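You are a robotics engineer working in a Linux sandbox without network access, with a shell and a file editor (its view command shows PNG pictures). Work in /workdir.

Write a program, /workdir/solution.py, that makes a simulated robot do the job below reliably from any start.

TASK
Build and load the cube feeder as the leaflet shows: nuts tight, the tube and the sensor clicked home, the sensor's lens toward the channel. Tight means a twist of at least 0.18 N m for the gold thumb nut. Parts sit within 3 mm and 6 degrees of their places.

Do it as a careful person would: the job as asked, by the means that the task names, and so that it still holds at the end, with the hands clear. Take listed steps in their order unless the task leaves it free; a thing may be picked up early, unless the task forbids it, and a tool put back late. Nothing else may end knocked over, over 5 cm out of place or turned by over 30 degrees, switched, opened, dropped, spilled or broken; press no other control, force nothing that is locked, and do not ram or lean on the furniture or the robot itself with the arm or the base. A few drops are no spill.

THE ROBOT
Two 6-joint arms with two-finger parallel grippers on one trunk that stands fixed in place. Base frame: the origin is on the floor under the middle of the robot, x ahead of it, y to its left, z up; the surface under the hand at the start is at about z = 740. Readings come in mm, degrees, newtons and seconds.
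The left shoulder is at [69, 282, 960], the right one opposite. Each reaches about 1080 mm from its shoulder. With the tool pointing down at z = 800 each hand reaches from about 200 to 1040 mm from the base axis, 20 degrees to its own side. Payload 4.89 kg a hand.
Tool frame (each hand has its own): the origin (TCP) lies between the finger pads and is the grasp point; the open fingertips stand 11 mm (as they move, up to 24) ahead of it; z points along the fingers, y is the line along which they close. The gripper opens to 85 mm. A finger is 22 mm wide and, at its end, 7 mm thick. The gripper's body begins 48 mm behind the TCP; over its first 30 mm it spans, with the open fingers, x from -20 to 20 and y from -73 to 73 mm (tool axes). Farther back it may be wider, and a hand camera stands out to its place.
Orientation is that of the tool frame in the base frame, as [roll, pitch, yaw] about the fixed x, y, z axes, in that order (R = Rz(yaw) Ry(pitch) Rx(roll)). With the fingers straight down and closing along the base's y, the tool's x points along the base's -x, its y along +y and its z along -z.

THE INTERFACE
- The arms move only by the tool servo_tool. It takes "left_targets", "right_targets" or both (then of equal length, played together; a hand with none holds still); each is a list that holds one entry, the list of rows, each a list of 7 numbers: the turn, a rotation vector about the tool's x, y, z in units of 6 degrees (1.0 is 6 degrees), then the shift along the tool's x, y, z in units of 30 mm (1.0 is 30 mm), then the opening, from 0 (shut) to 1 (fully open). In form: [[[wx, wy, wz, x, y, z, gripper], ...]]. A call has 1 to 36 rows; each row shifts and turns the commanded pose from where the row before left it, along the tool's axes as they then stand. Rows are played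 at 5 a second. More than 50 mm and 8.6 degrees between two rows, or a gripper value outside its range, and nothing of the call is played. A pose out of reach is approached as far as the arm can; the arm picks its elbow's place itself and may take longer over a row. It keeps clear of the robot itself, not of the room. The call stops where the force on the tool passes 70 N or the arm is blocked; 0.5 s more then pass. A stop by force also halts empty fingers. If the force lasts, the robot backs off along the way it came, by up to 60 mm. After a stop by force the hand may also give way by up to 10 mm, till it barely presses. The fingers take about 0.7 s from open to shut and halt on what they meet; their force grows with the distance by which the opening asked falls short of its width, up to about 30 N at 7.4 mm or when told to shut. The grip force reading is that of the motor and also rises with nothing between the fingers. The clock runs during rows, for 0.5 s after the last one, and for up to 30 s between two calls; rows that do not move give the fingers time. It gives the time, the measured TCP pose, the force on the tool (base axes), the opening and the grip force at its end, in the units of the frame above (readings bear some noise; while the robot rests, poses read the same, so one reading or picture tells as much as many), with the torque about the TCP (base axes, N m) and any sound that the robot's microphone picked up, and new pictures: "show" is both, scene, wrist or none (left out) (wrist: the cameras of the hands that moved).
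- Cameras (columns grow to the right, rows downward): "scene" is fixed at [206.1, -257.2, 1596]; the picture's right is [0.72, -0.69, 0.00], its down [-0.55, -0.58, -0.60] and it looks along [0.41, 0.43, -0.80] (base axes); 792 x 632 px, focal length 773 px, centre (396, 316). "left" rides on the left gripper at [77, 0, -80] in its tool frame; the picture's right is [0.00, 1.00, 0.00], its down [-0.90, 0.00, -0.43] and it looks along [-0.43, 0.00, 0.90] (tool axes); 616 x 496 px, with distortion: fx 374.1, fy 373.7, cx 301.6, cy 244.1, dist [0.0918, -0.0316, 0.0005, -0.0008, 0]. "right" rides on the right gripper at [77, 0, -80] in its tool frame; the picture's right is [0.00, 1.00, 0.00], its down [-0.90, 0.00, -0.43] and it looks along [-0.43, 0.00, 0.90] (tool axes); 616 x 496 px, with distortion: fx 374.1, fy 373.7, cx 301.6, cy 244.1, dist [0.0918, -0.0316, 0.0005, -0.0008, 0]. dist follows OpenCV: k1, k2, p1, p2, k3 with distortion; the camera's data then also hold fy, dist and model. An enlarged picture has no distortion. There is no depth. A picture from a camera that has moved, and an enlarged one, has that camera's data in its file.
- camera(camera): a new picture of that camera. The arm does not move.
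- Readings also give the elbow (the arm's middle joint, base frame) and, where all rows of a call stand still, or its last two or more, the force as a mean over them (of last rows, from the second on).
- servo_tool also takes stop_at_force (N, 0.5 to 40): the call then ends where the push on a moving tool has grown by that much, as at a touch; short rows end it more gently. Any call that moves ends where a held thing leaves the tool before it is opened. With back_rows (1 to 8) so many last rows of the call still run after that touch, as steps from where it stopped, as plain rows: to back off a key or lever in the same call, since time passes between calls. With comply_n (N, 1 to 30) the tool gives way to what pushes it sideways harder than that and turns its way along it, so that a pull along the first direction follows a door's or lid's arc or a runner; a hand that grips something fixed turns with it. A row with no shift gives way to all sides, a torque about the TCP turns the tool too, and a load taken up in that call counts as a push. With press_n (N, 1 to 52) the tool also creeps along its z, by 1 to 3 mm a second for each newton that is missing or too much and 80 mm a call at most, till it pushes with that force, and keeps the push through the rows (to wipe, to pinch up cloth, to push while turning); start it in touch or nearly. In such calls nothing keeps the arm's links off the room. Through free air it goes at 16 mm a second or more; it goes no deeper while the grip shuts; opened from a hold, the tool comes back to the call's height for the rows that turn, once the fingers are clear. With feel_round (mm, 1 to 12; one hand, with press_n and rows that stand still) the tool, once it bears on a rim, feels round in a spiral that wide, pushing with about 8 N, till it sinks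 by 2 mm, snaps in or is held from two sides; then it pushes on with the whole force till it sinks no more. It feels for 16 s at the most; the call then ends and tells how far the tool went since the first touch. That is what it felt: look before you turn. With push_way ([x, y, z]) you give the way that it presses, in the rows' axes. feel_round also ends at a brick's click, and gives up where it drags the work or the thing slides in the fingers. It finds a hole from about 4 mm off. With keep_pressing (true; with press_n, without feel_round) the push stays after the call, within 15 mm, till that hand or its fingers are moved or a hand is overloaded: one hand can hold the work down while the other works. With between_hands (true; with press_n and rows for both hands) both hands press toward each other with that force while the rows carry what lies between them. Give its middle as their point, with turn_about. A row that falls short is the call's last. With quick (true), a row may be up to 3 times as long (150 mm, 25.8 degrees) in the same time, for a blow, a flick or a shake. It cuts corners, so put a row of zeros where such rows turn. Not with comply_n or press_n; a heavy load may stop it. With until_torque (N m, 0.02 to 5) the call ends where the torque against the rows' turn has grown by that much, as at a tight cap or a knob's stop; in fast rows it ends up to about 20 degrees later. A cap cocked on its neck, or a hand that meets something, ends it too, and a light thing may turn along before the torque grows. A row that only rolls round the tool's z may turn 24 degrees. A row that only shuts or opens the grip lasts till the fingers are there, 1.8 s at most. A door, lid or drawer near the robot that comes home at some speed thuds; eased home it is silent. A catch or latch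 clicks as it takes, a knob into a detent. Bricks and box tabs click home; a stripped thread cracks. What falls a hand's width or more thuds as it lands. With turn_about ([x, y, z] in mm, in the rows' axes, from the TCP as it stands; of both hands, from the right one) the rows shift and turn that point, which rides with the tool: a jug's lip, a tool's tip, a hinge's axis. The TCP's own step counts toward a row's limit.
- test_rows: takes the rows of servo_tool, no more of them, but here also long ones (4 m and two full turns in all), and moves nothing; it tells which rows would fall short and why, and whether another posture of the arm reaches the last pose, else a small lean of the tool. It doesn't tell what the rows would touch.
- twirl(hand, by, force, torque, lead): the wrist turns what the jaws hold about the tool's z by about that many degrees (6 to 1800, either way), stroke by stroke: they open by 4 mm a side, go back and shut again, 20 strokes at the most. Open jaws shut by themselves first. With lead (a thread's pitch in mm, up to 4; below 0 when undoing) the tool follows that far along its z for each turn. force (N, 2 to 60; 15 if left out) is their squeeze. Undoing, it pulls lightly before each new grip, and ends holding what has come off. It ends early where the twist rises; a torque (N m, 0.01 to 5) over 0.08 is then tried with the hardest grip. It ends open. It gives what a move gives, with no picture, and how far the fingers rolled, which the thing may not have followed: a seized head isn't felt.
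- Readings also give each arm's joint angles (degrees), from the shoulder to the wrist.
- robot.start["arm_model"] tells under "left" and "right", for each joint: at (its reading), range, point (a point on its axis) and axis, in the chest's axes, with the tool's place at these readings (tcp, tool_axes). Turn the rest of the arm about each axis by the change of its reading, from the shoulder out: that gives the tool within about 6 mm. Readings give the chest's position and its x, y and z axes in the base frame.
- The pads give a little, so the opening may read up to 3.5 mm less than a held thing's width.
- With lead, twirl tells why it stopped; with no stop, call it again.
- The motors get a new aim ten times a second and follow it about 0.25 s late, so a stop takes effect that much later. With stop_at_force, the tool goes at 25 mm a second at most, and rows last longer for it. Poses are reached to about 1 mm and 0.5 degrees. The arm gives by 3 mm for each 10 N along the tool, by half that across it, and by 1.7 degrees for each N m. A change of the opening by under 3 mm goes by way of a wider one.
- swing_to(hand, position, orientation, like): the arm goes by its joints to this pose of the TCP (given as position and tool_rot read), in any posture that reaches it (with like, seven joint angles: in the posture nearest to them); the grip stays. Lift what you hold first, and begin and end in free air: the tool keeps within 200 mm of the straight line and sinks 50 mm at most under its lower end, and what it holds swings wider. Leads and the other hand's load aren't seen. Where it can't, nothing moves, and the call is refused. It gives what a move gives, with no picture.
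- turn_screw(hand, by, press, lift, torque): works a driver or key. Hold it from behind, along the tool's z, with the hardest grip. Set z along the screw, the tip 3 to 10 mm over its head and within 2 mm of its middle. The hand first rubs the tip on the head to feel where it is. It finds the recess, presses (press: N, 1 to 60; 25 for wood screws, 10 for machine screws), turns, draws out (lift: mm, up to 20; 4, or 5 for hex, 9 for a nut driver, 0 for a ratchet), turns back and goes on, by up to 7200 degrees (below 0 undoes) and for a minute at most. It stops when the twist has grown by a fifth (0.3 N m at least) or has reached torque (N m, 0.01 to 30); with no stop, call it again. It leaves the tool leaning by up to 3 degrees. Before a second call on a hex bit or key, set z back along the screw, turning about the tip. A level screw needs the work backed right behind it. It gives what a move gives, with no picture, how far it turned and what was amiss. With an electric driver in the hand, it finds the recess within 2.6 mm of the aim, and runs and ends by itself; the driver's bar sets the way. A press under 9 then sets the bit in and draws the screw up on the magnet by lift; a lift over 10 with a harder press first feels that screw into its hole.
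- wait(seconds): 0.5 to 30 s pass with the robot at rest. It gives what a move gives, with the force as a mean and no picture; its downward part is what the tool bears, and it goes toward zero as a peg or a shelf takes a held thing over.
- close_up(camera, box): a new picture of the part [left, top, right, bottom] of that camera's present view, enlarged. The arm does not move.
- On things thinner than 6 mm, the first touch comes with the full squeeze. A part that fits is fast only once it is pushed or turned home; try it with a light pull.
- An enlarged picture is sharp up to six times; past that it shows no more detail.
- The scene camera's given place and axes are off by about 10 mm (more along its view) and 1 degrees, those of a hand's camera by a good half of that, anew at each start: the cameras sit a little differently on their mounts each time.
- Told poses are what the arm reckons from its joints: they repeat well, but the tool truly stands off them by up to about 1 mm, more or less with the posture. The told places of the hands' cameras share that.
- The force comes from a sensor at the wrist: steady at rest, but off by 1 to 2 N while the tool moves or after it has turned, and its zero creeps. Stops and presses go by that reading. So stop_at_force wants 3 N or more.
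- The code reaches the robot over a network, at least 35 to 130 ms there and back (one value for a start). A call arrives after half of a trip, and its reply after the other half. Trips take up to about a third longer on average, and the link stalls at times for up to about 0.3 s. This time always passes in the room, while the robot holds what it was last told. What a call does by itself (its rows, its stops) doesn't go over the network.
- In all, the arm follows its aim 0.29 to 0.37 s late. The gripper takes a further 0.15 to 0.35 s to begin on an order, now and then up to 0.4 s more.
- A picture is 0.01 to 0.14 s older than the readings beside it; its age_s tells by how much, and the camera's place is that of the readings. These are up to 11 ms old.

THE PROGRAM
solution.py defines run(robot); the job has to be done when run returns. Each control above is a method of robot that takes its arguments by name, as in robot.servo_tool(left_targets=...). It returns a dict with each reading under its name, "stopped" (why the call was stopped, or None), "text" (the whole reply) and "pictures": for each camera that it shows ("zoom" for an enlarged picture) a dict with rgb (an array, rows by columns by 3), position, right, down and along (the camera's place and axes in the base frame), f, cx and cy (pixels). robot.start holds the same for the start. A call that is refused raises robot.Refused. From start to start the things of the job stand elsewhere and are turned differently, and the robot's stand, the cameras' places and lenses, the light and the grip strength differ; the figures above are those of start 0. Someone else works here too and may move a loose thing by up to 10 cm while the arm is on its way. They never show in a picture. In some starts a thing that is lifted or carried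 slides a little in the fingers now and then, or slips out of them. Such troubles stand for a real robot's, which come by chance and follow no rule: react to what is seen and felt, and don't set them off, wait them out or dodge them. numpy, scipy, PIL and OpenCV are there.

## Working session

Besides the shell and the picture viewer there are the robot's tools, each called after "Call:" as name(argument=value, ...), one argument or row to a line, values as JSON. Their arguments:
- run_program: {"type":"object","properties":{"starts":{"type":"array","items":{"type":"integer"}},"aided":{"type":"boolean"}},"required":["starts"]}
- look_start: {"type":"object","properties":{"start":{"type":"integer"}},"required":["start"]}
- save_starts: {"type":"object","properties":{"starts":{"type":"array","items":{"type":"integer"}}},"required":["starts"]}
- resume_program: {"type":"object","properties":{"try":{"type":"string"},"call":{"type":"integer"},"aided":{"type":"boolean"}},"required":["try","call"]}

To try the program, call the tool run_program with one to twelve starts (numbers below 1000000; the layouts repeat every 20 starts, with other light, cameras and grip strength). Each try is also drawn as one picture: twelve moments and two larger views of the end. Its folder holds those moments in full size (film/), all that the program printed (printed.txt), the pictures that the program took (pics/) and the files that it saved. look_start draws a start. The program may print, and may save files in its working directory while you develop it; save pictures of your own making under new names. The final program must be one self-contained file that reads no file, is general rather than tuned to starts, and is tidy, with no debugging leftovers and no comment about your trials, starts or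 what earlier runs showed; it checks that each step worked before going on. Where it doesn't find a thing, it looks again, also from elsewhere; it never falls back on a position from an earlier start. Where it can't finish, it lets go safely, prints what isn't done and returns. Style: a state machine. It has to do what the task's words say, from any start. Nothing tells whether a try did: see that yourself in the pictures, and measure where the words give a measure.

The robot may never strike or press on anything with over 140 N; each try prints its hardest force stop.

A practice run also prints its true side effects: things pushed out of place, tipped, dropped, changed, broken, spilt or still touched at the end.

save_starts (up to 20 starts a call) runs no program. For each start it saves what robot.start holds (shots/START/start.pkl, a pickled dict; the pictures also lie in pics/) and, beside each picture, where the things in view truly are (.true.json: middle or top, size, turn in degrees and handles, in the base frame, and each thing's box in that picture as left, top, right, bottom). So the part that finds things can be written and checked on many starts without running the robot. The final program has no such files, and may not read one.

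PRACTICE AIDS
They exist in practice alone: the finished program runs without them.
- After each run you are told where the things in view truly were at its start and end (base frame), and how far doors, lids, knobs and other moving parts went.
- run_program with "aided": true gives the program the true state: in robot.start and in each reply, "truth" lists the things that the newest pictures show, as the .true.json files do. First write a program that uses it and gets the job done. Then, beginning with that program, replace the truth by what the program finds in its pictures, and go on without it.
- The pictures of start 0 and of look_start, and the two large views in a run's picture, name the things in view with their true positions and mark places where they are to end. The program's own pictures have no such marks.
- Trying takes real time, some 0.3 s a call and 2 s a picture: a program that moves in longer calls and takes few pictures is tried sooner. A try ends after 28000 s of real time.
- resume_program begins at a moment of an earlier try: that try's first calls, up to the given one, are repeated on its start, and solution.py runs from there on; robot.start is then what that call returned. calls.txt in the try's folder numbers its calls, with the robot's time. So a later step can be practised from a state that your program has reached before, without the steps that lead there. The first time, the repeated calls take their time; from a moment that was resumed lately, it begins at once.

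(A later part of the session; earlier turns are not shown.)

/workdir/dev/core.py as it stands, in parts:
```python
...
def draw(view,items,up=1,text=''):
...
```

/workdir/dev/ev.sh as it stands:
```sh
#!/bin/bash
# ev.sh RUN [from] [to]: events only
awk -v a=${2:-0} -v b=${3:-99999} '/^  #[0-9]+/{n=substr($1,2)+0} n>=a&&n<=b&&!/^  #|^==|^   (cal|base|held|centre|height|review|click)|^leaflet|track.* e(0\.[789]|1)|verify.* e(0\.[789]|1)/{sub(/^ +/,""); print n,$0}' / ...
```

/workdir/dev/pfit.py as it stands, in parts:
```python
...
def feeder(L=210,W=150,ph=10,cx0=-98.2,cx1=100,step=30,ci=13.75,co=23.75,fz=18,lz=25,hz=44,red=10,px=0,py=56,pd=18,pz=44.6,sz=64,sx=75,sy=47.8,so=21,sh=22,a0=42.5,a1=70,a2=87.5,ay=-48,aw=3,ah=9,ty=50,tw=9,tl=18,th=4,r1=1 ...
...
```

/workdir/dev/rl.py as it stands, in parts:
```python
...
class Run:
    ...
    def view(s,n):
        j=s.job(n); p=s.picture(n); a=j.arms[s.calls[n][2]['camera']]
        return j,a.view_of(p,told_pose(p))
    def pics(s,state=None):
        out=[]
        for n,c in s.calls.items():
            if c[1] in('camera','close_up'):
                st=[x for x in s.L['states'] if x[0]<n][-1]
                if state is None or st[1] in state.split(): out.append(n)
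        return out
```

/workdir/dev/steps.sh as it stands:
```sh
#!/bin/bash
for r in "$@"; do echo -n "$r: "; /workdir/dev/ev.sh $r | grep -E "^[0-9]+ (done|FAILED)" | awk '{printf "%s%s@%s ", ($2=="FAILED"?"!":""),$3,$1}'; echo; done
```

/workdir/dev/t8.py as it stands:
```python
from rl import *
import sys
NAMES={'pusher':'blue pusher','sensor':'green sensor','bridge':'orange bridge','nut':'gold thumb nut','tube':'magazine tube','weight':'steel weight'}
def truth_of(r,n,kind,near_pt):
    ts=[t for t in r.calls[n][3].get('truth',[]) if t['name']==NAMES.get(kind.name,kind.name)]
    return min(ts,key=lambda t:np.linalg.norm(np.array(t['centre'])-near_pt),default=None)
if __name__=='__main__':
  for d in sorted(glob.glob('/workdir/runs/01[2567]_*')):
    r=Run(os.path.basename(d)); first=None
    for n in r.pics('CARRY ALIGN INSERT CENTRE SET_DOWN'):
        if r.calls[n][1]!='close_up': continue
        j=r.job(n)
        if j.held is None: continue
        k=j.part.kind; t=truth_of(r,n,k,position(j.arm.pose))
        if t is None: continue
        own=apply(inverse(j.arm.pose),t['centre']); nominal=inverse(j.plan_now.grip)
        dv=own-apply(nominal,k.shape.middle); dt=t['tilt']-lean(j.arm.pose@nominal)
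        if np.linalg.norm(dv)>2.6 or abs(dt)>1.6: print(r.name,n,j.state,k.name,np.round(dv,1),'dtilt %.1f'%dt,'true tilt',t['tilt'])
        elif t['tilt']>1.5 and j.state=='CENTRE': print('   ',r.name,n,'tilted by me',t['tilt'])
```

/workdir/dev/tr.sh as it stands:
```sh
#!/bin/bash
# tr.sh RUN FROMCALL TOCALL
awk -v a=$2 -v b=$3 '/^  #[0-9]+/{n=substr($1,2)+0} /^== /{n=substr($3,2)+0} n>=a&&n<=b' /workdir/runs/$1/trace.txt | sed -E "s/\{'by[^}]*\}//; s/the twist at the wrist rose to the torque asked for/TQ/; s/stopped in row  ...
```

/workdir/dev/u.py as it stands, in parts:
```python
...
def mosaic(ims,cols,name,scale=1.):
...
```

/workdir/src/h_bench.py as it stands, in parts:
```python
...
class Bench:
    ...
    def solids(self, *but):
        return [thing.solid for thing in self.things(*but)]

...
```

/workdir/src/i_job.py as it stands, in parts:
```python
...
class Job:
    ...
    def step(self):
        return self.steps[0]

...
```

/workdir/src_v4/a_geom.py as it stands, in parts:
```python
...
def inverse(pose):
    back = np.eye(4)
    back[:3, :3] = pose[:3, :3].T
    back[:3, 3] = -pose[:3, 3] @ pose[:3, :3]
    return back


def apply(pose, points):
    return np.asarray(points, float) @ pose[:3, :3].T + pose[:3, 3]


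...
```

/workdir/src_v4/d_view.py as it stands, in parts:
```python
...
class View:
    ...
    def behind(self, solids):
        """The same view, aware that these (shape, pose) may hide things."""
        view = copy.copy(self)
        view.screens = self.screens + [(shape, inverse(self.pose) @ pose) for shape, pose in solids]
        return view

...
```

Call:
run_program(
  starts=[35,20,44,45,46,47,48,49],
  aided=true,
)

```text
start 35: the program ran to its end; ended at 2548 s after 999 calls; force stops 0; side effects: none; picture: runs/025_start35/film.png
truly, at the start (base frame, mm): blue pusher middle [504.0, 129.0, 765.0], turned -158.0 degrees; orange bridge middle [820.0, 312.0, 751.0], turned -171.0 degrees; purple cube middle [717.0, -181.0, 752.0], turned -39.0 degrees; white cube middle [593.0, 100.0, 752.0], turned -26.0 degrees; pink cube middle [855.0, 58.0, 752.0], turned -159.0 degrees; steel weight middle [901.0, -279.0, 762.0], turned 179.0 degrees; gold thumb nut middle [873.0, -59.0, 747.0], turned -169.0 degrees; gold thumb nut middle [611.0, -24.0, 747.0], turned 161.0 degrees; magazine tube middle [589.0, -89.0, 771.0], turned 72.0 degrees; green sensor middle [550.0, 257.0, 762.0], turned 100.0 degrees; sensor stand middle [715.0, 455.0, 748.0], turned -90.0 degrees
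truly, at the end (base frame, mm): blue pusher middle [745.0, 160.0, 783.0], turned -91.0 degrees; orange bridge middle [746.0, 110.0, 796.0], turned 89.0 degrees; purple cube middle [744.0, 112.0, 770.0], turned 1.0 degrees; white cube middle [745.0, 109.0, 795.0], turned -34.0 degrees; pink cube middle [747.0, 110.0, 820.0], turned -91.0 degrees; gold thumb nut middle [689.0, 110.0, 800.0], turned -168.0 degrees; gold thumb nut middle [801.0, 110.0, 800.0], turned -105.0 degrees; magazine tube middle [746.0, 110.0, 824.0], turned -91.0 degrees; sensor stand middle [715.0, 455.0, 748.0], turned -90.0 degrees
done 10 real 3307 s {'servo_tool': 874, 'camera': 113, 'close_up': 186, 'twirl': 207}
VERIFY: the sensor is not at its seat x1; VERIFY: the nut is not at its seat x2; VERIFY: the purple cube is not at its seat x1; VERIFY: the white cube is not at its seat x1; GRASP: the white cube is no longer where it was x1; VERIFY: the weight is not at its seat x1; PLAN: no fit grip on the weight is free and in reach x3; GRASP: the weight is no longer where it was x9; FAILED weight on the cubes x1; not done: weight on the cubes x1

start 20: the program ran to its end; ended at 1763 s after 809 calls; force stops 0; side effects: none; picture: runs/025_start20/film.png
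truly, at the start (base frame, mm): blue pusher middle [532.0, 277.0, 765.0], turned -168.0 degrees; orange bridge middle [774.0, 337.0, 751.0], turned 29.0 degrees; purple cube middle [716.0, -4.0, 752.0], turned -70.0 degrees; white cube middle [839.0, 123.0, 752.0], turned 33.0 degrees; pink cube middle [673.0, -59.0, 752.0], turned 73.0 degrees; steel weight middle [470.0, 130.0, 762.0], turned 9.0 degrees; gold thumb nut middle [807.0, 219.0, 747.0], turned -107.0 degrees; gold thumb nut middle [500.0, 17.0, 747.0], turned 39.0 degrees; magazine tube middle [638.0, -249.0, 771.0], turned 133.0 degrees; green sensor middle [679.0, 438.0, 762.0], turned -127.0 degrees; sensor stand middle [665.0, 505.0, 748.0], turned -90.0 degrees
truly, at the end (base frame, mm): blue pusher middle [695.0, 209.0, 783.0], turned -90.0 degrees; orange bridge middle [695.0, 160.0, 796.0], turned 90.0 degrees; purple cube middle [696.0, 162.0, 770.0], turned 180.0 degrees; white cube middle [695.0, 160.0, 795.0], turned -1.0 degrees; pink cube middle [696.0, 160.0, 820.0], turned 179.0 degrees; steel weight middle [695.0, 160.0, 855.0], turned 0.0 degrees; gold thumb nut middle [878.0, 330.0, 750.0], turned -103.0 degrees; gold thumb nut middle [639.0, 160.0, 800.0], turned 12.0 degrees; magazine tube middle [695.0, 160.0, 824.0], turned 180.0 degrees; green sensor middle [743.0, 85.0, 772.0], turned -90.0 degrees; sensor stand middle [665.0, 505.0, 748.0], turned -90.0 degrees
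done 11 real 2488 s {'servo_tool': 625, 'camera': 111, 'close_up': 138, 'twirl': 106}
VERIFY: the bridge is not at its seat x1; PLAN: no fit grip on the nut is free and in reach x3; the nut doesn't show anywhere x1; FAILED second nut tight x1; not done: second nut tight; tube clicked into the bridge; purple cube  x1; RECOVER: the fingers are empty x1; VERIFY: the tube is not at its seat x1; VERIFY: the white cube is not at its seat x1; GRASP: the white cube is no longer where it was x1; VERIFY: the weight is not at its seat x1

start 44: the program ran to its end; ended at 2137 s after 840 calls; force stops 0; side effects: none; picture: runs/025_start44/film.png
truly, at the start (base frame, mm): blue pusher middle [864.0, 208.0, 765.0], turned 4.0 degrees; orange bridge middle [553.0, 93.0, 751.0], turned -13.0 degrees; purple cube middle [802.0, -292.0, 752.0], turned -106.0 degrees; white cube middle [888.0, 73.0, 752.0], turned -29.0 degrees; pink cube middle [523.0, -180.0, 752.0], turned 174.0 degrees; steel weight middle [546.0, -121.0, 762.0], turned -46.0 degrees; gold thumb nut middle [781.0, -101.0, 747.0], turned -80.0 degrees; gold thumb nut middle [883.0, -185.0, 747.0], turned -110.0 degrees; magazine tube middle [609.0, -79.0, 771.0], turned -130.0 degrees; green sensor middle [862.0, 3.0, 762.0], turned -164.0 degrees; sensor stand middle [715.0, 405.0, 748.0], turned -90.0 degrees
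truly, at the end (base frame, mm): blue pusher middle [745.0, 111.0, 783.0], turned -90.0 degrees; orange bridge middle [745.0, 60.0, 796.0], turned -90.0 degrees; purple cube middle [745.0, 61.0, 770.0], turned -178.0 degrees; white cube middle [745.0, 59.0, 795.0], turned -2.0 degrees; pink cube middle [745.0, 59.0, 820.0], turned 0.0 degrees; steel weight middle [746.0, 59.0, 855.0], turned 0.0 degrees; gold thumb nut middle [689.0, 60.0, 800.0], turned 98.0 degrees; gold thumb nut middle [801.0, 60.0, 800.0], turned -71.0 degrees; magazine tube middle [745.0, 60.0, 824.0], turned 91.0 degrees; green sensor middle [793.0, -15.0, 772.0], turned -89.0 degrees; sensor stand middle [715.0, 405.0, 748.0], turned -90.0 degrees; black thumb nut middle [625.0, 745.0, 747.0], turned 90.0 degrees; scrap tray middle [765.0, 600.0, 751.0], turned -93.0 degrees
done 10 real 2282 s {'servo_tool': 716, 'camera': 91, 'close_up': 144, 'twirl': 223}
CARRY: the fingers are empty x10; VERIFY: the sensor is not at its seat x1; GRASP: the sensor is no longer where it was x1; VERIFY: the nut is not home x1; VERIFY: the tube is not at its seat x1; GRASP: the tube is no longer where it was x2; VERIFY: the white cube is not at its seat x1; VERIFY: the pink cube is not at its seat x1; VERIFY: the weight is not at its seat x1

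start 45: the program ran to its end; ended at 1930 s after 895 calls; force stops 0; side effects: none; picture: runs/025_start45/film.png
truly, at the start (base frame, mm): blue pusher middle [865.0, 153.0, 765.0], turned 82.0 degrees; orange bridge middle [639.0, 224.0, 751.0], turned -40.0 degrees; purple cube middle [886.0, 21.0, 752.0], turned 101.0 degrees; white cube middle [827.0, -168.0, 752.0], turned -163.0 degrees; pink cube middle [693.0, -58.0, 752.0], turned -125.0 degrees; steel weight middle [617.0, 49.0, 762.0], turned 40.0 degrees; gold thumb nut middle [843.0, 69.0, 747.0], turned 174.0 degrees; gold thumb nut middle [743.0, -257.0, 747.0], turned 140.0 degrees; magazine tube middle [761.0, -84.0, 771.0], turned -97.0 degrees; green sensor middle [572.0, 371.0, 762.0], turned -66.0 degrees; sensor stand middle [715.0, 455.0, 748.0], turned -90.0 degrees
truly, at the end (base frame, mm): blue pusher middle [746.0, 160.0, 783.0], turned -90.0 degrees; orange bridge middle [744.0, 110.0, 796.0], turned -89.0 degrees; purple cube middle [744.0, 110.0, 770.0], turned 90.0 degrees; white cube middle [745.0, 110.0, 795.0], turned -70.0 degrees; pink cube middle [745.0, 109.0, 820.0], turned 113.0 degrees; steel weight middle [744.0, 109.0, 855.0], turned 0.0 degrees; gold thumb nut middle [689.0, 110.0, 800.0], turned 7.0 degrees; gold thumb nut middle [642.0, -212.0, 747.0], turned 100.0 degrees; magazine tube middle [744.0, 110.0, 824.0], turned -89.0 degrees; green sensor middle [793.0, 35.0, 772.0], turned -90.0 degrees; sensor stand middle [715.0, 455.0, 748.0], turned -90.0 degrees
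done 9 real 2244 s {'servo_tool': 746, 'camera': 117, 'close_up': 166, 'twirl': 117}
VERIFY: the sensor is not at its seat x2; GRASP: the fingers are empty x1; PLAN: no fit grip on the nut is free and in reach x12; FAILED second nut tight x1; not done: second nut tight; tube clicked into the bridge; purple cube  x1; ALIGN: the tube has shifted in the fingers x1; VERIFY: the purple cube is not at its seat x1; VERIFY: the white cube is not at its seat x1; VERIFY: the pink cube is not at its seat x1; GRASP: the weight is no longer where it was x1

start 46: the program ran to its end; ended at 1937 s after 810 calls; force stops 0; side effects: none; picture: runs/025_start46/film.png
truly, at the start (base frame, mm): blue pusher middle [663.0, 315.0, 765.0], turned 89.0 degrees; orange bridge middle [470.0, 183.0, 751.0], turned 5.0 degrees; purple cube middle [678.0, -273.0, 752.0], turned 153.0 degrees; white cube middle [616.0, -262.0, 752.0], turned 78.0 degrees; pink cube middle [764.0, -61.0, 752.0], turned 178.0 degrees; steel weight middle [792.0, 87.0, 762.0], turned 12.0 degrees; gold thumb nut middle [548.0, 55.0, 747.0], turned -64.0 degrees; gold thumb nut middle [588.0, -167.0, 747.0], turned -109.0 degrees; magazine tube middle [716.0, -154.0, 771.0], turned 38.0 degrees; green sensor middle [609.0, 275.0, 762.0], turned 125.0 degrees; sensor stand middle [615.0, 405.0, 748.0], turned -90.0 degrees; feeder leaflet middle [926.0, 94.0, 873.0], turned -91.0 degrees
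truly, at the end (base frame, mm): blue pusher middle [645.0, 110.0, 783.0], turned -90.0 degrees; orange bridge middle [645.0, 60.0, 796.0], turned -90.0 degrees; purple cube middle [646.0, 59.0, 770.0], turned -17.0 degrees; white cube middle [644.0, 61.0, 795.0], turned -180.0 degrees; pink cube middle [646.0, 59.0, 820.0], turned -91.0 degrees; steel weight middle [645.0, 60.0, 855.0], turned 89.0 degrees; gold thumb nut middle [589.0, 60.0, 800.0], turned -133.0 degrees; magazine tube middle [645.0, 60.0, 824.0], turned 0.0 degrees; green sensor middle [693.0, -15.0, 772.0], turned -90.0 degrees; sensor stand middle [615.0, 405.0, 748.0], turned -90.0 degrees; scrap tray middle [665.0, 600.0, 751.0], turned -93.0 degrees; black thumb nut middle [525.0, 745.0, 747.0], turned 90.0 degrees
done 9 real 2616 s {'servo_tool': 831, 'camera': 121, 'close_up': 138, 'twirl': 137}
VERIFY: the pusher is not at its seat x1; VERIFY: the sensor is not home x1; VERIFY: the bridge is not at its seat x1; VERIFY: the nut is not at its seat x1; the nut doesn't show anywhere x1; FAILED second nut tight x1; not done: second nut tight; tube clicked into the bridge; purple cube  x1; VERIFY: the purple cube is not at its seat x1; VERIFY: the white cube is not at its seat x1; VERIFY: the pink cube is not at its seat x1

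start 47: the program ran to its end; ended at 2921 s after 952 calls; force stops 0; side effects: none; picture: runs/025_start47/film.png
truly, at the start (base frame, mm): blue pusher middle [737.0, 223.0, 765.0], turned 74.0 degrees; orange bridge middle [541.0, 162.0, 751.0], turned -81.0 degrees; purple cube middle [511.0, 1.0, 752.0], turned 67.0 degrees; white cube middle [838.0, 16.0, 752.0], turned -50.0 degrees; pink cube middle [814.0, -80.0, 752.0], turned -74.0 degrees; steel weight middle [732.0, -156.0, 762.0], turned -2.0 degrees; gold thumb nut middle [794.0, -127.0, 747.0], turned -86.0 degrees; gold thumb nut middle [491.0, -295.0, 747.0], turned -48.0 degrees; magazine tube middle [486.0, -216.0, 771.0], turned -114.0 degrees; green sensor middle [801.0, 148.0, 762.0], turned 107.0 degrees; sensor stand middle [665.0, 355.0, 748.0], turned -90.0 degrees; scrap tray middle [715.0, 550.0, 751.0], turned -93.0 degrees; feeder leaflet middle [974.0, 10.0, 873.0], turned -90.0 degrees
truly, at the end (base frame, mm): blue pusher middle [687.0, 147.0, 755.0], turned 41.0 degrees; orange bridge middle [695.0, 10.0, 796.0], turned -90.0 degrees; purple cube middle [695.0, 11.0, 804.0], turned 90.0 degrees; white cube middle [838.0, 16.0, 752.0], turned -50.0 degrees; pink cube middle [814.0, -80.0, 752.0], turned -74.0 degrees; steel weight middle [732.0, -156.0, 762.0], turned -2.0 degrees; gold thumb nut middle [639.0, 10.0, 800.0], turned -54.0 degrees; gold thumb nut middle [751.0, 10.0, 800.0], turned -150.0 degrees; magazine tube middle [696.0, 10.0, 824.0], turned 0.0 degrees; green sensor middle [743.0, -65.0, 772.0], turned -90.0 degrees; sensor stand middle [665.0, 355.0, 748.0], turned -90.0 degrees; black thumb nut middle [575.0, 695.0, 747.0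], turned 90.0 degrees; scrap tray middle [715.0, 550.0, 751.0], turned -93.0 degrees
done 5 real 3813 s {'servo_tool': 1001, 'camera': 130, 'close_up': 171, 'twirl': 241}
FAILED pusher in the channel x1; not done: pusher in the channel; sensor clicked into its socket; bridg x1; VERIFY: the sensor is not at its seat x1; VERIFY: the nut is not at its seat x2; VERIFY: the tube is not at its seat x1; VERIFY: the purple cube is not at its seat x3; PLAN: no fit grip on the purple cube is free and in reach x1; the purple cube doesn't show anywhere x1; FAILED purple cube in the tube x1; not done: purple cube in the tube; white cube in the tube; pink cube i x1

start 48: the program ran to its end; ended at 1341 s after 431 calls; force stops 0; side effects: none; picture: runs/025_start48/film.png
truly, at the start (base frame, mm): blue pusher middle [649.0, 339.0, 765.0], turned 116.0 degrees; orange bridge middle [812.0, 396.0, 751.0], turned -178.0 degrees; purple cube middle [656.0, -291.0, 752.0], turned -72.0 degrees; white cube middle [861.0, 208.0, 752.0], turned -47.0 degrees; pink cube middle [491.0, -97.0, 752.0], turned 98.0 degrees; steel weight middle [700.0, -37.0, 762.0], turned 63.0 degrees; gold thumb nut middle [676.0, -95.0, 747.0], turned 52.0 degrees; gold thumb nut middle [591.0, -98.0, 747.0], turned -180.0 degrees; magazine tube middle [734.0, -158.0, 771.0], turned -145.0 degrees; green sensor middle [851.0, 288.0, 762.0], turned -11.0 degrees; sensor stand middle [715.0, 455.0, 748.0], turned -90.0 degrees
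truly, at the end (base frame, mm): blue pusher middle [745.0, 160.0, 783.0], turned -90.0 degrees; orange bridge middle [810.0, 118.0, 786.0], turned -65.0 degrees; white cube middle [861.0, 208.0, 752.0], turned -47.0 degrees; pink cube middle [491.0, -97.0, 752.0], turned 98.0 degrees; steel weight middle [700.0, -37.0, 762.0], turned 63.0 degrees; gold thumb nut middle [676.0, -95.0, 747.0], turned 52.0 degrees; gold thumb nut middle [591.0, -98.0, 747.0], turned -180.0 degrees; magazine tube middle [734.0, -158.0, 771.0], turned -145.0 degrees; green sensor middle [793.0, 35.0, 772.0], turned -90.0 degrees; feeder leaflet middle [1007.0, 149.0, 873.0], turned -93.0 degrees; sensor stand middle [715.0, 455.0, 748.0], turned -90.0 degrees
done 2 real 2422 s {'servo_tool': 509, 'camera': 45, 'close_up': 87}
CARRY: the fingers are empty x3; VERIFY: the sensor is not at its seat x1; VERIFY: the bridge is not at its seat x1; GRASP: the bridge is no longer where it was x11; GRASP: the fingers are empty x1; FAILED bridge on the studs x1; not done: bridge on the studs; first nut tight; second nut tight; tube x1; FINISH: there is no clear way x1

start 49: the program ran to its end; ended at 1478 s after 582 calls; force stops 0; side effects: none; picture: runs/025_start49/film.png
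truly, at the start (base frame, mm): blue pusher middle [663.0, 299.0, 765.0], turned -5.0 degrees; orange bridge middle [855.0, 403.0, 751.0], turned -155.0 degrees; purple cube middle [814.0, -152.0, 752.0], turned 92.0 degrees; white cube middle [529.0, 0.0, 752.0], turned -6.0 degrees; pink cube middle [806.0, -28.0, 752.0], turned 36.0 degrees; steel weight middle [549.0, -149.0, 762.0], turned -93.0 degrees; gold thumb nut middle [706.0, -279.0, 747.0], turned -51.0 degrees; gold thumb nut middle [895.0, -281.0, 747.0], turned -113.0 degrees; magazine tube middle [639.0, -111.0, 771.0], turned 85.0 degrees; green sensor middle [486.0, 109.0, 762.0], turned -139.0 degrees; sensor stand middle [665.0, 405.0, 748.0], turned -90.0 degrees
truly, at the end (base frame, mm): blue pusher middle [695.0, 110.0, 783.0], turned -90.0 degrees; orange bridge middle [695.0, 61.0, 796.0], turned 90.0 degrees; purple cube middle [814.0, -152.0, 752.0], turned 92.0 degrees; white cube middle [529.0, 0.0, 752.0], turned -6.0 degrees; pink cube middle [806.0, -28.0, 752.0], turned 36.0 degrees; steel weight middle [549.0, -149.0, 762.0], turned -93.0 degrees; gold thumb nut middle [639.0, 60.0, 800.0], turned -17.0 degrees; gold thumb nut middle [751.0, 60.0, 800.0], turned -164.0 degrees; magazine tube middle [718.0, -122.0, 757.0], turned -26.0 degrees; green sensor middle [743.0, -15.0, 772.0], turned -90.0 degrees; sensor stand middle [665.0, 405.0, 748.0], turned -90.0 degrees; scrap tray middle [715.0, 600.0, 751.0], turned -93.0 degrees
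done 6 real 1726 s {'servo_tool': 461, 'camera': 66, 'close_up': 106, 'twirl': 240}
CARRY: the fingers are empty x6; VERIFY: the pusher is not at its seat x1; VERIFY: the nut is not at its seat x2; GRASP: the tube is no longer where it was x12; FAILED tube clicked into the bridge x1; not done: tube clicked into the bridge; purple cube in the tube; white x1
```

```bash
cd /workdir; dev/steps.sh 025_start{49,48,47,46,45,20,35}; dev/ev.sh 025_start49 | tail -62 | head -22; echo; dev/ev.sh 025_start48 | tail -80 | head -40
```

```text
025_start49: pusher@120 pusher@137 sensor@225 bridge@269 first@341 second@434 !tube@580 
025_start48: pusher@91 sensor@195 !bridge@430 
025_start47: !pusher@395 sensor@488 bridge@539 first@609 second@697 tube@747 !purple@949 
025_start46: pusher@116 sensor@163 bridge@266 first@409 !second@467 tube@527 purple@577 white@636 pink@730 weight@801 
025_start45: pusher@115 sensor@273 bridge@317 first@414 !second@531 tube@583 purple@650 white@706 pink@762 weight@886 
025_start20: pusher@114 pusher@130 sensor@224 bridge@293 first@361 !second@459 tube@519 purple@566 white@654 first@674 pink@720 weight@800 
025_start35: pusher@92 sensor@200 bridge@246 pusher@262 first@351 second@474 tube@542 purple@610 white@712 pink@755 !weight@991 
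311 plan right pitch 0 leans 0 0 flaw 0.0 w 26 o 42 to 0 
341 done: first nut tight
344 plan right pitch 0 leans 0 0 flaw 0.0 w 26 o 50 to 0 
357 CARRY: the fingers are empty
360 verify nut [744 57 801] y30 L0.3 e0.20 c0.00 [-6.85 0.79 0.29] [0.3 0. 0.1] [0.2, 0.21, 0.14]
363 verify nut [751 63 800] y30 L1.0 e0.20 c0.00 [ 2.16 2.77 -0.13] [ 0.2 1. -0.2] [0.2, 0.22, 0.19]
366 verify nut [744 63 800] y30 L0.3 e0.20 c0.00 [-3.79 5.55 -0.04] [0.1 0.3 0.1] [0.2, 0.17, 0.14]
366 VERIFY: the nut is not at its seat
369 seen nut [854 89 753 ] y-40 L90 e0.90 c0.94 1.0
369 plan left pitch 90 leans 0 0 flaw 0.4 w 26 o 35 to 90 relay 
387 seen nut [467 150 753 ] y-0.0 L90 e0.93 c0.95 1.0
387 plan left pitch 40 leans 50 40 flaw 1.6 w 26 o 50 to 0 relay 
404 seen nut [460 149 747] y0.8 L0.0 e0.96 c0.94 1.0
404 plan left pitch 0 leans 0 0 flaw 0.0 w 26 o 50 to 0 
434 done: second nut tight
437 plan left pitch 0 leans 0 0 flaw 0.0 w 34 o 58 to 0 
450 CARRY: the fingers are empty
453 seen tube [ 718 -122 757] y153 L90 e0.98 c0.99 1.0
453 plan right pitch 140 leans 50 40 flaw 0.0 w 34 o 58 to 180 relay 
461 GRASP: the tube is no longer where it was
464 seen tube [ 717 -121 757] y-26 L90 e0.87 c0.91 1.0
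464 plan right pitch 40 leans 50 40 flaw 0.0 w 34 o 58 to 0 relay 

236 clue [795 120 809] 3
236 located bridge [810 117 786] y115 L121 e0.92 c0.96 3.61 740
236 plan right pitch 80 leans 50 10 flaw 1.9 w 44 o 68 to 90 relay 
239 track bridge [810 117 786] y115 L121 e0.55 c0.93 [0.59 0.32 0. ]
243 track bridge [806 94 786] y108 L121 e0.31 c0.34 [ -3.01 -23 0. ]
243 GRASP: the bridge is no longer where it was
253 clue [801 120 814] 3
253 located bridge [810 117 786] y115 L121 e0.88 c0.95 3.75 740
253 plan right pitch 80 leans 50 10 flaw 1.9 w 44 o 68 to 90 relay 
256 track bridge [810 117 786] y115 L121 e0.52 c0.91 [0.74 0.22 0. ]
260 track bridge [807 86 786] y115 L121 e0.33 c0.32 [ -3.08 -31 0. ]
260 GRASP: the bridge is no longer where it was
270 clue [806 120 808] 3
270 located bridge [810 111 796] y100 L120 e0.42 c0.78 6.37 759
270 located bridge [808 115 790] y86 L120 e0.39 c0.77 -2.51 760
270 located bridge [809 117 786] y115 L121 e0.86 c0.96 4.00 740
270 plan right pitch 80 leans 50 10 flaw 1.9 w 44 o 68 to 90 relay 
273 track bridge [810 117 786] y115 L121 e0.50 c0.92 [1.05 0.15 0. ]
273 GRASP: the bridge is no longer where it was
284 clue [801 119 813] 3
284 located bridge [810 112 794] y106 L120 e0.48 c0.83 8.08 753
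284 located bridge [800 118 790] y115 L121 e0.65 c0.80 1.93 744
284 plan right pitch 90 leans 42 0 flaw 1.9 w 44 o 68 to 90 relay 
287 track bridge [801 114 790] y115 L121 e0.34 c0.81 [ 1.43 -3.4 0. ]
287 GRASP: the bridge is no longer where it was
298 clue [802 120 806] 3
298 located bridge [814 128 793] y115 L58 e0.66 c0.73 7.74 740
298 plan left pitch 15 leans 53 15 flaw 0.0 w 44 o 68 to 0 
300 track bridge [815 127 793] y115 L58 e0.67 c0.93 [ 0.68 -0.72 0. ]
304 track bridge [815 127 793] y115 L58 e0.61 c0.94 [-0.08 -0.1 0. ]
306 GRASP: the fingers are empty
321 clue [809 119 808 ] 3
321 located bridge [809 117 786] y115 L121 e0.86 c0.96 3.94 740
321 plan right pitch 80 leans 50 10 flaw 1.9 w 44 o 68 to 90 relay 
324 track bridge [810 117 786] y115 L121 e0.55 c0.93 [0.89 0.16 0. ]
328 track bridge [808 91 786] y122 L121 e0.19 c0.31 [ -3.94 -25 0. ]
328 GRASP: the bridge is no longer where it was
338 clue [797 119 811] 3
338 located bridge [807 130 795] y112 L59 e0.40 c0.65 9.43 743
338 located bridge [815 108 794] y103 L118 e0.47 c0.74 0.04 756
```

```bash
cd /workdir; dev/tr.sh 025_start49 453 462; cd dev; cat > t33.py <<'EOF'
"""t33.py RUN:CALL ... : picture with the believed pose of the part drawn"""
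from t8 import *
ims=[]
for a in sys.argv[1:]:
    name,n=a.split(':'); r=Run(name); n=max(p for p in r.pics() if p<=int(n)); j,v=r.view(n)
    items=[j.part.solid] if j.part is not None and j.state in('GRASP','APPROACH') else []
    ims.append(draw(v.behind(j.bench.solids(j.part)),items,1,f'{name} {n} {j.state}'))
    k=j.step.kind; print(a,n,[(np.round(apply(inverse(j.bench.feeder.pose),t['centre'])),t['tilt']) for t in r.calls[n][3].get('truth',[]) if t['name']==NAMES.get(k.name,k.name)])
mosaic(ims,min(3,len(ims)),'a',0.7)
EOF
python t33.py 025_start49:458 025_start49:461 025_start48:240 025_start48:244
```

```text
#453 l n5  t1218 p[663.5 -0.2 991.7] r[179.7 0.0 -179.9] f[0.8 -0.7 0.3] tz0.01 w85.2 g0 
seen tube [ 718.4 -122.3  757.3] yaw 153.6 lean 90.0 e0.98 c0.99 1.0
== CHOOSE @455 tube
== PLAN @455 tube
plan right pitch 140 leans 50 40 flaw 0.0 width 34 opening 58 to 180 relay 
== APPROACH @455 tube
#456 l n16  t1225 p[479.5 479.9 1058.7] r[180.0 0.2 -180.0] f[0.5 -0.8 0.2] tz0.02 w85.2 g0 
#457 r n22  t1230 p[693.3 -172.1 804.5] r[-179.7 50.0 -116.2] f[2.3 0.5 -2.0] tz0.16 w58.3 g0 
== GRASP @458 tube
track tube [ 717.9 -122.7  757.3] yaw 153.7 lean 90.0 e1.00 c0.44 [-0.45 -0.48  0.  ]
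#460 r n3  t1231 p[698.5 -162.1 794.1] r[-179.8 49.9 -116.2] f[2.2 0.4 -1.4] tz0.15 w58.3 g0 
#461 r n9  t1234 p[711.2 -135.1 769.1] r[-179.8 49.9 -116.2] f[-0.2 0.0 0.0] tz-0.03 w58.3 g0 
track tube [ 718.9 -123.2  757.3] yaw 151.6 lean 90.0 e0.84 c0.18 [0.02 0.08 0.  ]
GRASP: the tube is no longer where it was
== RECOVER @462 tube
025_start49:458 458 [(array([182.,  23.,  17.]), 90)]
025_start49:461 459 [(array([182.,  23.,  17.]), 90)]
025_start48:240 240 [(array([-8., 65., 45.]), 122)]
025_start48:244 244 [(array([-8., 65., 45.]), 122)]
```

View /workdir/pics/a.png

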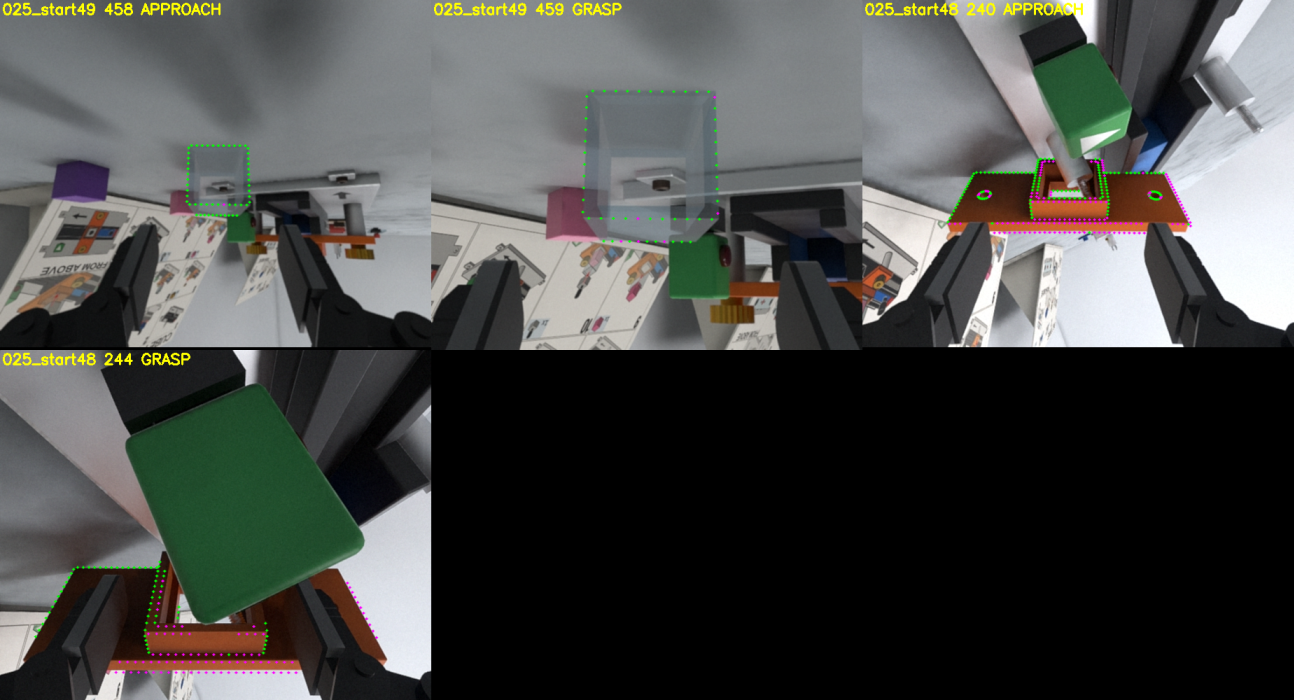

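```bash
cd /workdir; echo 47; dev/ev.sh 025_start47 50 130 | grep -v "^[0-9]* seen [^p]" | head -30; echo ...; dev/ev.sh 025_start47 748 830 | head -24; echo 46; dev/ev.sh 025_start46 266 467 | grep -v located | head -40
```

```text
47
58 plan left pitch 0 leans 0 0 flaw 0.0 w 18 o 42 to 0 
71 CARRY: the fingers are empty
74 seen pusher [702 140 752] y47 L90 e0.45 c0.90 0.75
77 seen pusher [700 141 752] y40 L90 e0.51 c0.88 0.81
84 clue [700 141 752] 3
84 located pusher [695 154 777] y41 L26 e0.69 c0.80 9.11 739
84 plan left pitch 0 leans 27 0 flaw 0.0 w 18 o 42 to 0 
90 track pusher [695 154 777] y40 L26 e0.51 c0.86 [ 0.25 -0.03 0. ]
92 GRASP: the fingers are empty
95 seen pusher [701 141 752] y-134 L90 e0.38 c0.89 1.0
98 seen pusher [698 141 752] y-140 L90 e0.36 c0.89 1.0
101 seen pusher [695 152 764] y-135 L0.0 e0.51 c0.70 1.0
111 clue [707 169 776] 3
111 located pusher [695 154 777] y-138 L26 e0.63 c0.92 8.94 739
111 plan left pitch 0 leans 27 0 flaw 0.0 w 18 o 42 to 0 
114 track pusher [695 154 777] y-138 L26 e0.65 c0.86 [-0.28 0.15 0. ]
118 track pusher [695 154 777] y-138 L26 e0.61 c0.88 [ 0.14 -0.12 0. ]
120 GRASP: the fingers are empty
123 seen pusher [701 140 752] y45 L90 e0.42 c0.89 0.76
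126 seen pusher [698 142 752] y40 L90 e0.32 c0.92 0.81
129 seen pusher [695 152 764] y-135 L0.0 e0.50 c0.70 1.0
...
750 plan left pitch 0 leans 0 0 flaw 0.0 w 25 o 49 to 0 
763 CARRY: the fingers are empty
766 foot None
769 foot None
772 foot None
772 VERIFY: the purple cube is not at its seat
788 clue [651 40 806] 3
788 located purple cube [660 28 814] y7.8 L21 e0.28 c0.20 0.52 796
788 located purple cube [654 34 845] y16 L12 e0.20 c0.18 6.31 829
788 located purple cube [669 47 797] y0.3 L15 e0.25 c0.00 0.24 782
788 located purple cube [658 10 819] y-4.6 L47 e0.25 c0.74 -1.72 799
788 located purple cube [651 8.7 842] y-1.6 L20 e0.35 c0.52 10 824
788 located purple cube [660 10 812] y-2.7 L29 e0.38 c0.75 -1.99 793
794 clue [631 -31 763] 3
794 located purple cube [645 -35 793] y80 L38 e0.24 c0.02 0.96 772
794 located purple cube [643 -21 777] y3.4 L22 e0.35 c0.00 -0.29 759
794 located purple cube [644 -28 777] y0.5 L10 e0.24 c0.00 0.44 762
794 located purple cube [625 -36 792] y7.8 L35 e0.20 c0.00 2.60 773
794 located purple cube [637 -33 802] y13 L45 e0.28 c0.00 7.42 781
794 located purple cube [624 -44 766] y88 L5.0 e0.17 c0.00 3.47 752
800 clue [643 116 756] 3
800 located purple cube [650 112 780] y88 L35 e0.28 c0.00 1.38 762
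800 located purple cube [640 102 804] y-0.2 L5.3 e0.33 c0.00 16 790
800 located purple cube [652 126 763] y0.4 L13 e0.30 c0.00 -1.06 747
46
266 done: bridge on the studs
269 plan left pitch 0 leans 0 0 flaw 0.0 w 26 o 50 to 0 
282 CARRY: the fingers are empty
285 verify nut [582 63 800] y-29 L1.1 e0.25 c0.00 [-6.33 -0.78 -0.11] [-0.1 -1.1 0.1] [0.25, 0.22, 0.21]
288 verify nut [582 57 800] y-29 L1.4 e0.22 c0.00 [-3.18 -5.77 0.11] [ 0.3 -1.3 0. ] [0.22, 0.2, 0.12]
291 verify nut [587 68 800] y-29 L0.3 e0.23 c0.00 [-3.99 5.67 -0.2 ] [ 0.1 0.3 -0. ] [0.23, 0.25, 0.22]
291 VERIFY: the nut is not at its seat
306 clue [547 56 749] 3
312 clue [813 207 768] 3
318 clue [850 179 797] 3
324 clue [822 233 763] 3
351 clue [837 266 779] 0
353 clue [ 945 -194 751] 1
380 plan left pitch 0 leans 0 0 flaw 0.0 w 26 o 50 to 0 
409 done: first nut tight
467 the nut doesn't show anywhere
467 FAILED second nut tight
467 not done: second nut tight; tube clicked into the bridge; purple cube in the tube; white cube in the tube;
```

```bash
cd /workdir; dev/ev.sh 025_start46 291 310 | head; cd dev; python t33.py 025_start47:81 025_start47:83 025_start47:85 025_start47:767 025_start47:776 025_start47:785 025_start46:303 025_start46:305 025_start46:307
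```

```text
291 verify nut [587 68 800] y-29 L0.3 e0.23 c0.00 [-3.99 5.67 -0.2 ] [ 0.1 0.3 -0. ] [0.23, 0.25, 0.22]
291 VERIFY: the nut is not at its seat
306 clue [547 56 749] 3
306 located nut [551 59 780] y81 L85 e0.20 c0.00 14 767
306 located nut [559 50 767] y-42 L103 e0.27 c0.00 5.16 753
306 located nut [555 57 763] y-70 L75 e0.27 c0.00 3.58 750
306 located nut [555 58 728] y84 L85 e0.18 c0.00 6.96 715
306 located nut [566 58 732] y74 L77 e0.26 c0.00 -2.22 719
306 located nut [565 69 735] y81 L85 e0.16 c0.00 -2.52 722
025_start47:81 81 [(array([-137.,   -7.,   15.]), 153)]
025_start47:83 83 [(array([-137.,   -7.,   15.]), 153)]
025_start47:85 85 [(array([-137.,   -7.,   15.]), 153)]
025_start47:767 767 [(array([  4., -33.,  76.]), 26)]
025_start47:776 776 [(array([  5., -33.,  75.]), 26)]
025_start47:785 785 [(array([  5., -33.,  75.]), 26)]
025_start46:303 303 [(array([ -86., -455., -687.]), 180), (array([228., -57.,   7.]), 0)]
025_start46:305 305 [(array([ -86., -455., -687.]), 180), (array([228., -57.,   7.]), 0)]
025_start46:307 307 [(array([ -86., -455., -687.]), 180), (array([228., -57.,   7.]), 0)]
```

View /workdir/pics/a.png

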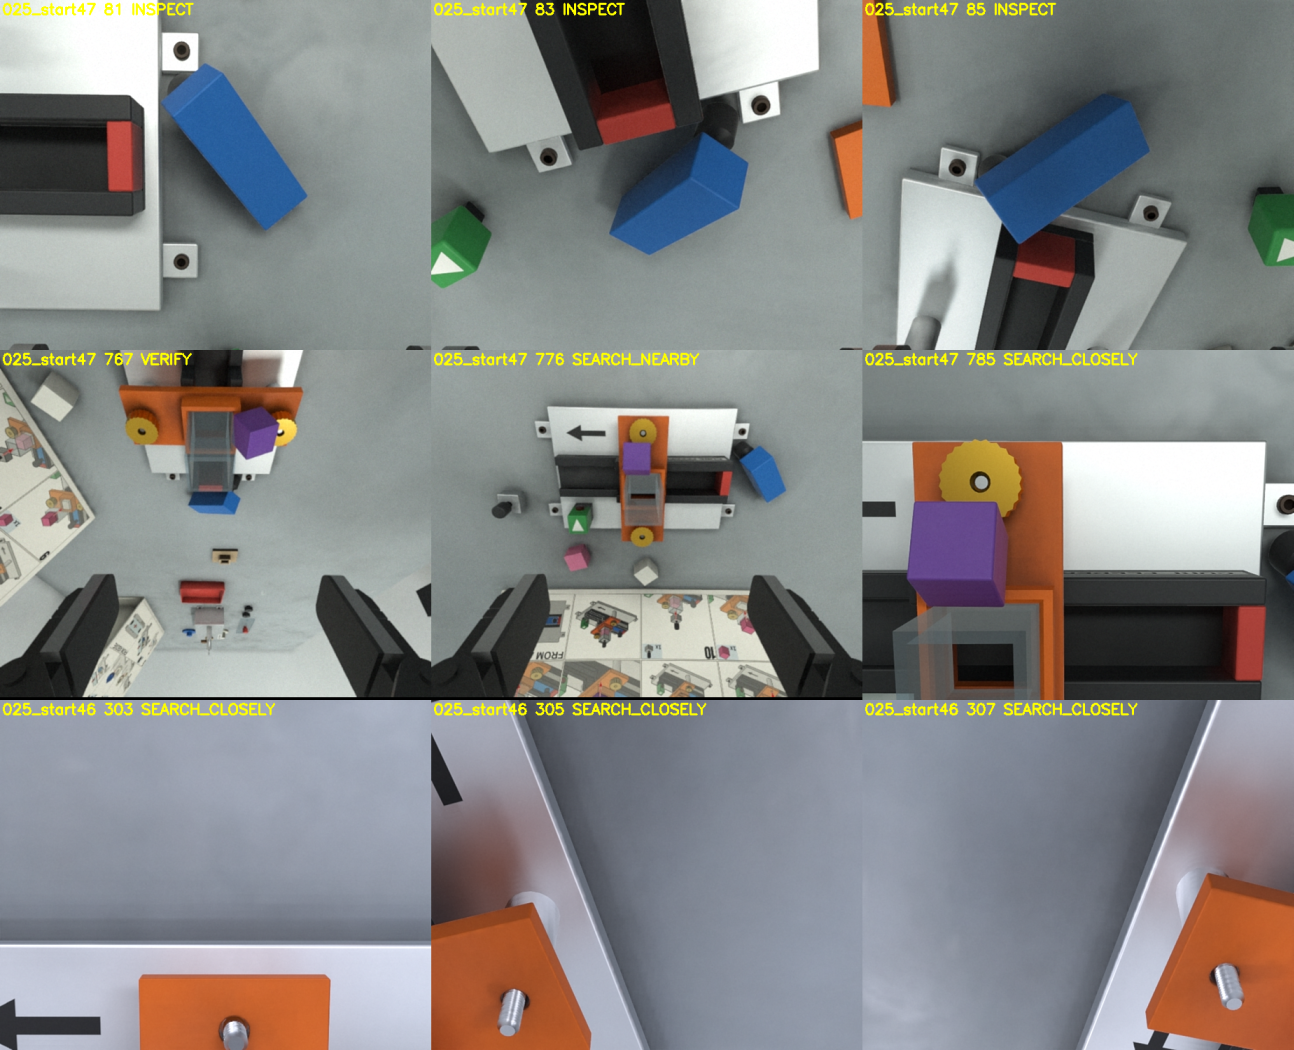

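```bash
cd /workdir; dev/ev.sh 025_start47 800 950 | grep -vE "located.* e0\.[0-4]" | head -30; echo 45;  dev/ev.sh 025_start45 414 500 | grep -vE "located.* e0\.[0-4]|verify" | head -14; echo 20;  dev/ev.sh 025_start20 293 440 | grep -vE "located.* e0\.[0-4]|verify" | head -22; echo 35;  dev/ev.sh 025_start35 755 900 | grep -vE "located.* e0\.[0-4]|verify" | head -24
```

```text
800 clue [643 116 756] 3
802 clue [895 129 806 ] 1
835 clue [894 173 793] 3
841 clue [863 184 758] 3
847 clue [902 222 803] 3
853 clue [661 3.1 818] 3
853 located purple cube [661 4.6 815] y-0.9 L26 e0.82 c0.87 0.27 798
853 plan left pitch 15 leans 11 15 flaw 0.0 w 25 o 49 to 0 
879 foot None
882 foot None
885 foot None
885 VERIFY: the purple cube is not at its seat
901 clue [691 24 866] 3
907 clue [690 -6.2 866] 3
940 clue [694 12 824] 3
940 located purple cube [694 10 803] y90 L7.6 e0.85 c0.36 -0.89 789
940 PLAN: no grip
943 foot None
946 foot None
949 foot None
949 VERIFY: the purple cube is not at its seat
949 the purple cube doesn't show anywhere
949 FAILED purple cube in the tube
949 not done: purple cube in the tube; white cube in the tube; pink cube in the tube; weight on the cubes
45
414 done: first nut tight
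417 plan right pitch 0 leans 0 0 flaw 0.6 w 26 o 50 to 0 relay 
429 CARRY: the fingers are empty
432 seen nut [ 642 -211 747] y1.6 L180 e0.89 c0.97 1.0
432 plan right pitch 130 leans 50 40 flaw 3.2 w 26 o 50 to 90 relay 
435 forget nut 0.15
437 seen nut [ 642 -211 747] y1.7 L180 e0.90 c0.85 1.0
437 plan right pitch 130 leans 50 40 flaw 3.2 w 26 o 50 to 90 relay 
440 forget nut 0.14
442 seen nut [ 642 -211 747] y1.4 L180 e0.89 c0.86 1.0
442 plan right pitch 130 leans 50 40 flaw 3.2 w 26 o 50 to 90 relay 
445 forget nut 0.14
447 seen nut [ 642 -211 747] y1.5 L180 e0.89 c0.85 1.0
447 plan right pitch 130 leans 50 40 flaw 3.2 w 26 o 50 to 90 relay 
20
293 done: bridge on the studs
296 plan left pitch 0 leans 0 0 flaw 0.0 w 26 o 50 to 0 
309 CARRY: the fingers are empty
314 seen nut [873 328 753] y31 L90 e0.28 c0.89 1.0
325 clue [820 218 753] 3
331 clue [867 336 753] 3
331 located nut [877 330 750 ] y-11 L38 e0.93 c0.94 1.98 739
331 plan right pitch 0 leans 0 0 flaw 0.0 w 26 o 50 to 0 
361 done: first nut tight
364 PLAN: no grip
382 seen nut [877 331 753] y-118 L90 e0.31 c0.88 1.0
388 seen nut [874 328 748 ] y0.3 L0.0 e0.46 c0.84 1.0
391 seen nut [877 331 753] y-132 L90 e0.33 c0.83 1.0
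394 seen nut [874 334 753] y-48 L90 e0.39 c0.87 1.0
397 seen nut [879 330 753] y171 L90 e0.36 c0.90 1.0
406 clue [880 333 748 ] 3
406 located nut [877 330 749] y1.6 L38 e0.95 c0.95 1.91 739
406 PLAN: no grip
409 seen nut [874 327 748 ] y-1.1 L0.0 e0.39 c0.78 1.0
412 seen nut [874 327 748 ] y-0.5 L0.0 e0.43 c0.79 1.0
415 seen nut [877 329 748 ] y-2.2 L0.0 e0.43 c0.91 0.96
419 clue [877 329 750] 0
35
755 done: pink cube in the tube
761 foot -1.79
761 plan right pitch 0 leans 0 0 flaw 0.0 w 16 o 40 to 0 
775 CARRY: the fingers are empty
784 VERIFY: the weight is not at its seat
794 clue [749 58 778] 3
794 located weight [753 50 774] y46 L90 e0.71 c0.76 -0.80 757
794 PLAN: no grip
809 clue [748 60 778 ] 3
809 located weight [753 50 774] y45 L90 e0.69 c0.76 -0.81 757
809 PLAN: no grip
824 clue [748 57 778] 3
824 located weight [753 50 774] y46 L89 e0.66 c0.78 -0.92 757
824 plan left pitch 100 leans 26 10 flaw 4.1 w 16 o 25 to 90 relay 
826 track weight [753 50 774] y46 L89 e0.67 c0.96 [-0.43 0.01 0. ]
840 seen weight [475 -15 753 ] y44 L90 e0.56 c0.90 1.0
847 clue [475 -15 753 ] 3
847 located weight [475 -15 752] y44 L90 e0.62 c0.72 40 739
847 plan left pitch 40 leans 50 40 flaw 2.9 w 25 o 49 to 0 relay 
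849 track weight [475 -15 752] y43 L90 e0.65 c0.73 [-0.08 -0.05 0. ]
853 track weight [476 -15 752] y43 L90 e0.55 c0.66 [ 0.37 -0.23 0. ]
853 GRASP: the weight is no longer where it was
856 seen weight [475 -14 753 ] y44 L90 e0.59 c0.77 1.0
863 clue [475 -14 753 ] 3
```

```bash
cd /workdir; dev/tr.sh 025_start47 866 879 | cut -c1-140; cd dev; python t33.py 025_start45:436 025_start20:328 025_start20:330 025_start35:850 025_start35:854 025_start47:939
```

```text
#867 l n3  t2701 p[699.9 10.9 896.5] r[179.7 -14.9 -179.8] f[1.2 -1.2 -0.3] tz-0.04 w25.3 g31 
== INSERT @867 purple cube
#868 l n11  t2704 p[699.9 10.6 881.6] r[-179.8 -15.1 179.6] f[0.0 0.3 -0.9] tz0.00 w25.3 g31 
height 85.81 [-0.25 -0.17 85.81]
== CENTRE @868 purple cube
held purple cube [695.5  10.5 855.4] yaw -0.2 lean 0.4 e0.90 c0.79 [-0.02  0.01  0.04] [-0.  -0.   0.2]
base bridge [695.1  10.6 795.1] yaw 90.3 lean 0.0 e0.68 c1.00 [-0.12 -0.01  0.  ]
centre [-0.24 -0.3  85.76] [-0.32  0.24 -0.51]
#871 l n3  t2705 p[699.9 10.5 881.7] r[179.7 -14.9 -179.8] f[-0.4 0.2 -0.4] tz0.02 w25.3 g31 
centre [-0.05 -0.44 85.84] [ 0.16  0.04 -0.04]
#872 l n3  t2707 p[699.9 10.5 881.7] r[179.7 -14.9 -179.8] f[-0.4 -0.1 -0.6] tz0.00 w25.3 g31 
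centre [-0.05 -0.44 85.84] [ 0.16  0.04 -0.04]
#873 l n3  t2708 p[699.9 10.5 881.7] r[179.7 -14.9 -179.8] f[-0.4 0.1 -0.3] tz0.00 w25.3 g31 
centre [-0.05 -0.44 85.84] [ 0.16  0.04 -0.04]
#874 l n3  t2709 p[699.9 10.5 881.7] r[179.7 -14.9 -179.8] f[-0.3 -0.1 -0.7] tz0.00 w25.3 g31 
centre [-0.05 -0.44 85.84] [ 0.16  0.04 -0.04]
#875 l n3  t2710 p[698.9 10.9 880.8] r[179.7 -14.9 -179.8] f[-0.8 0.0 -0.2] tz0.01 w25.3 g30 
centre [ 0.36  0.56 84.94] [ 0.16  0.04 -0.04]
#876 l n3  t2712 p[699.1 11.2 881.8] r[-179.8 -15.1 -179.9] f[-0.3 0.3 -0.3] tz0.01 w25.3 g30 
== RELEASE @876 purple cube
#877 l n5  t2714 p[699.5 10.8 881.6] r[-179.7 -14.8 -179.9] f[0.3 0.3 0.1] tz-0.01 w34.8 g0 
#878 l n6  t2716 p[712.9 10.7 934.9] r[-179.7 -14.8 -179.9] f[-0.5 0.1 -0.8] tz-0.02 w35.1 g0 
== VERIFY @878 purple cube
#879 l n19  t2721 p[691.6 -21.3 958.8] r[179.9 30.3 -89.9] f[-2.9 7.4 2.1] tz-0.09 w85.1 g0 
base feeder [694.7   9.9 772.2] yaw -89.7 lean 0.0 e0.92 c0.00 [-0.07 -0.24 -0.26]
foot None
025_start45:436 436 [(array([ -0., -56.,  60.]), 0), (array([ 322., -103.,    7.]), 180)]
025_start20:328 328 [(array([-169.,  184.,   10.]), 39), (array([ 143., -195.,    7.]), 0)]
025_start20:330 330 [(array([-169.,  184.,   10.]), 39), (array([ 143., -195.,    7.]), 0)]
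025_start35:850 850 [(array([ 124., -270.,   12.]), 90)]
025_start35:854 854 [(array([ 124., -270.,   12.]), 90)]
025_start47:939 939 [(array([-1.,  1., 64.]), 8)]
```

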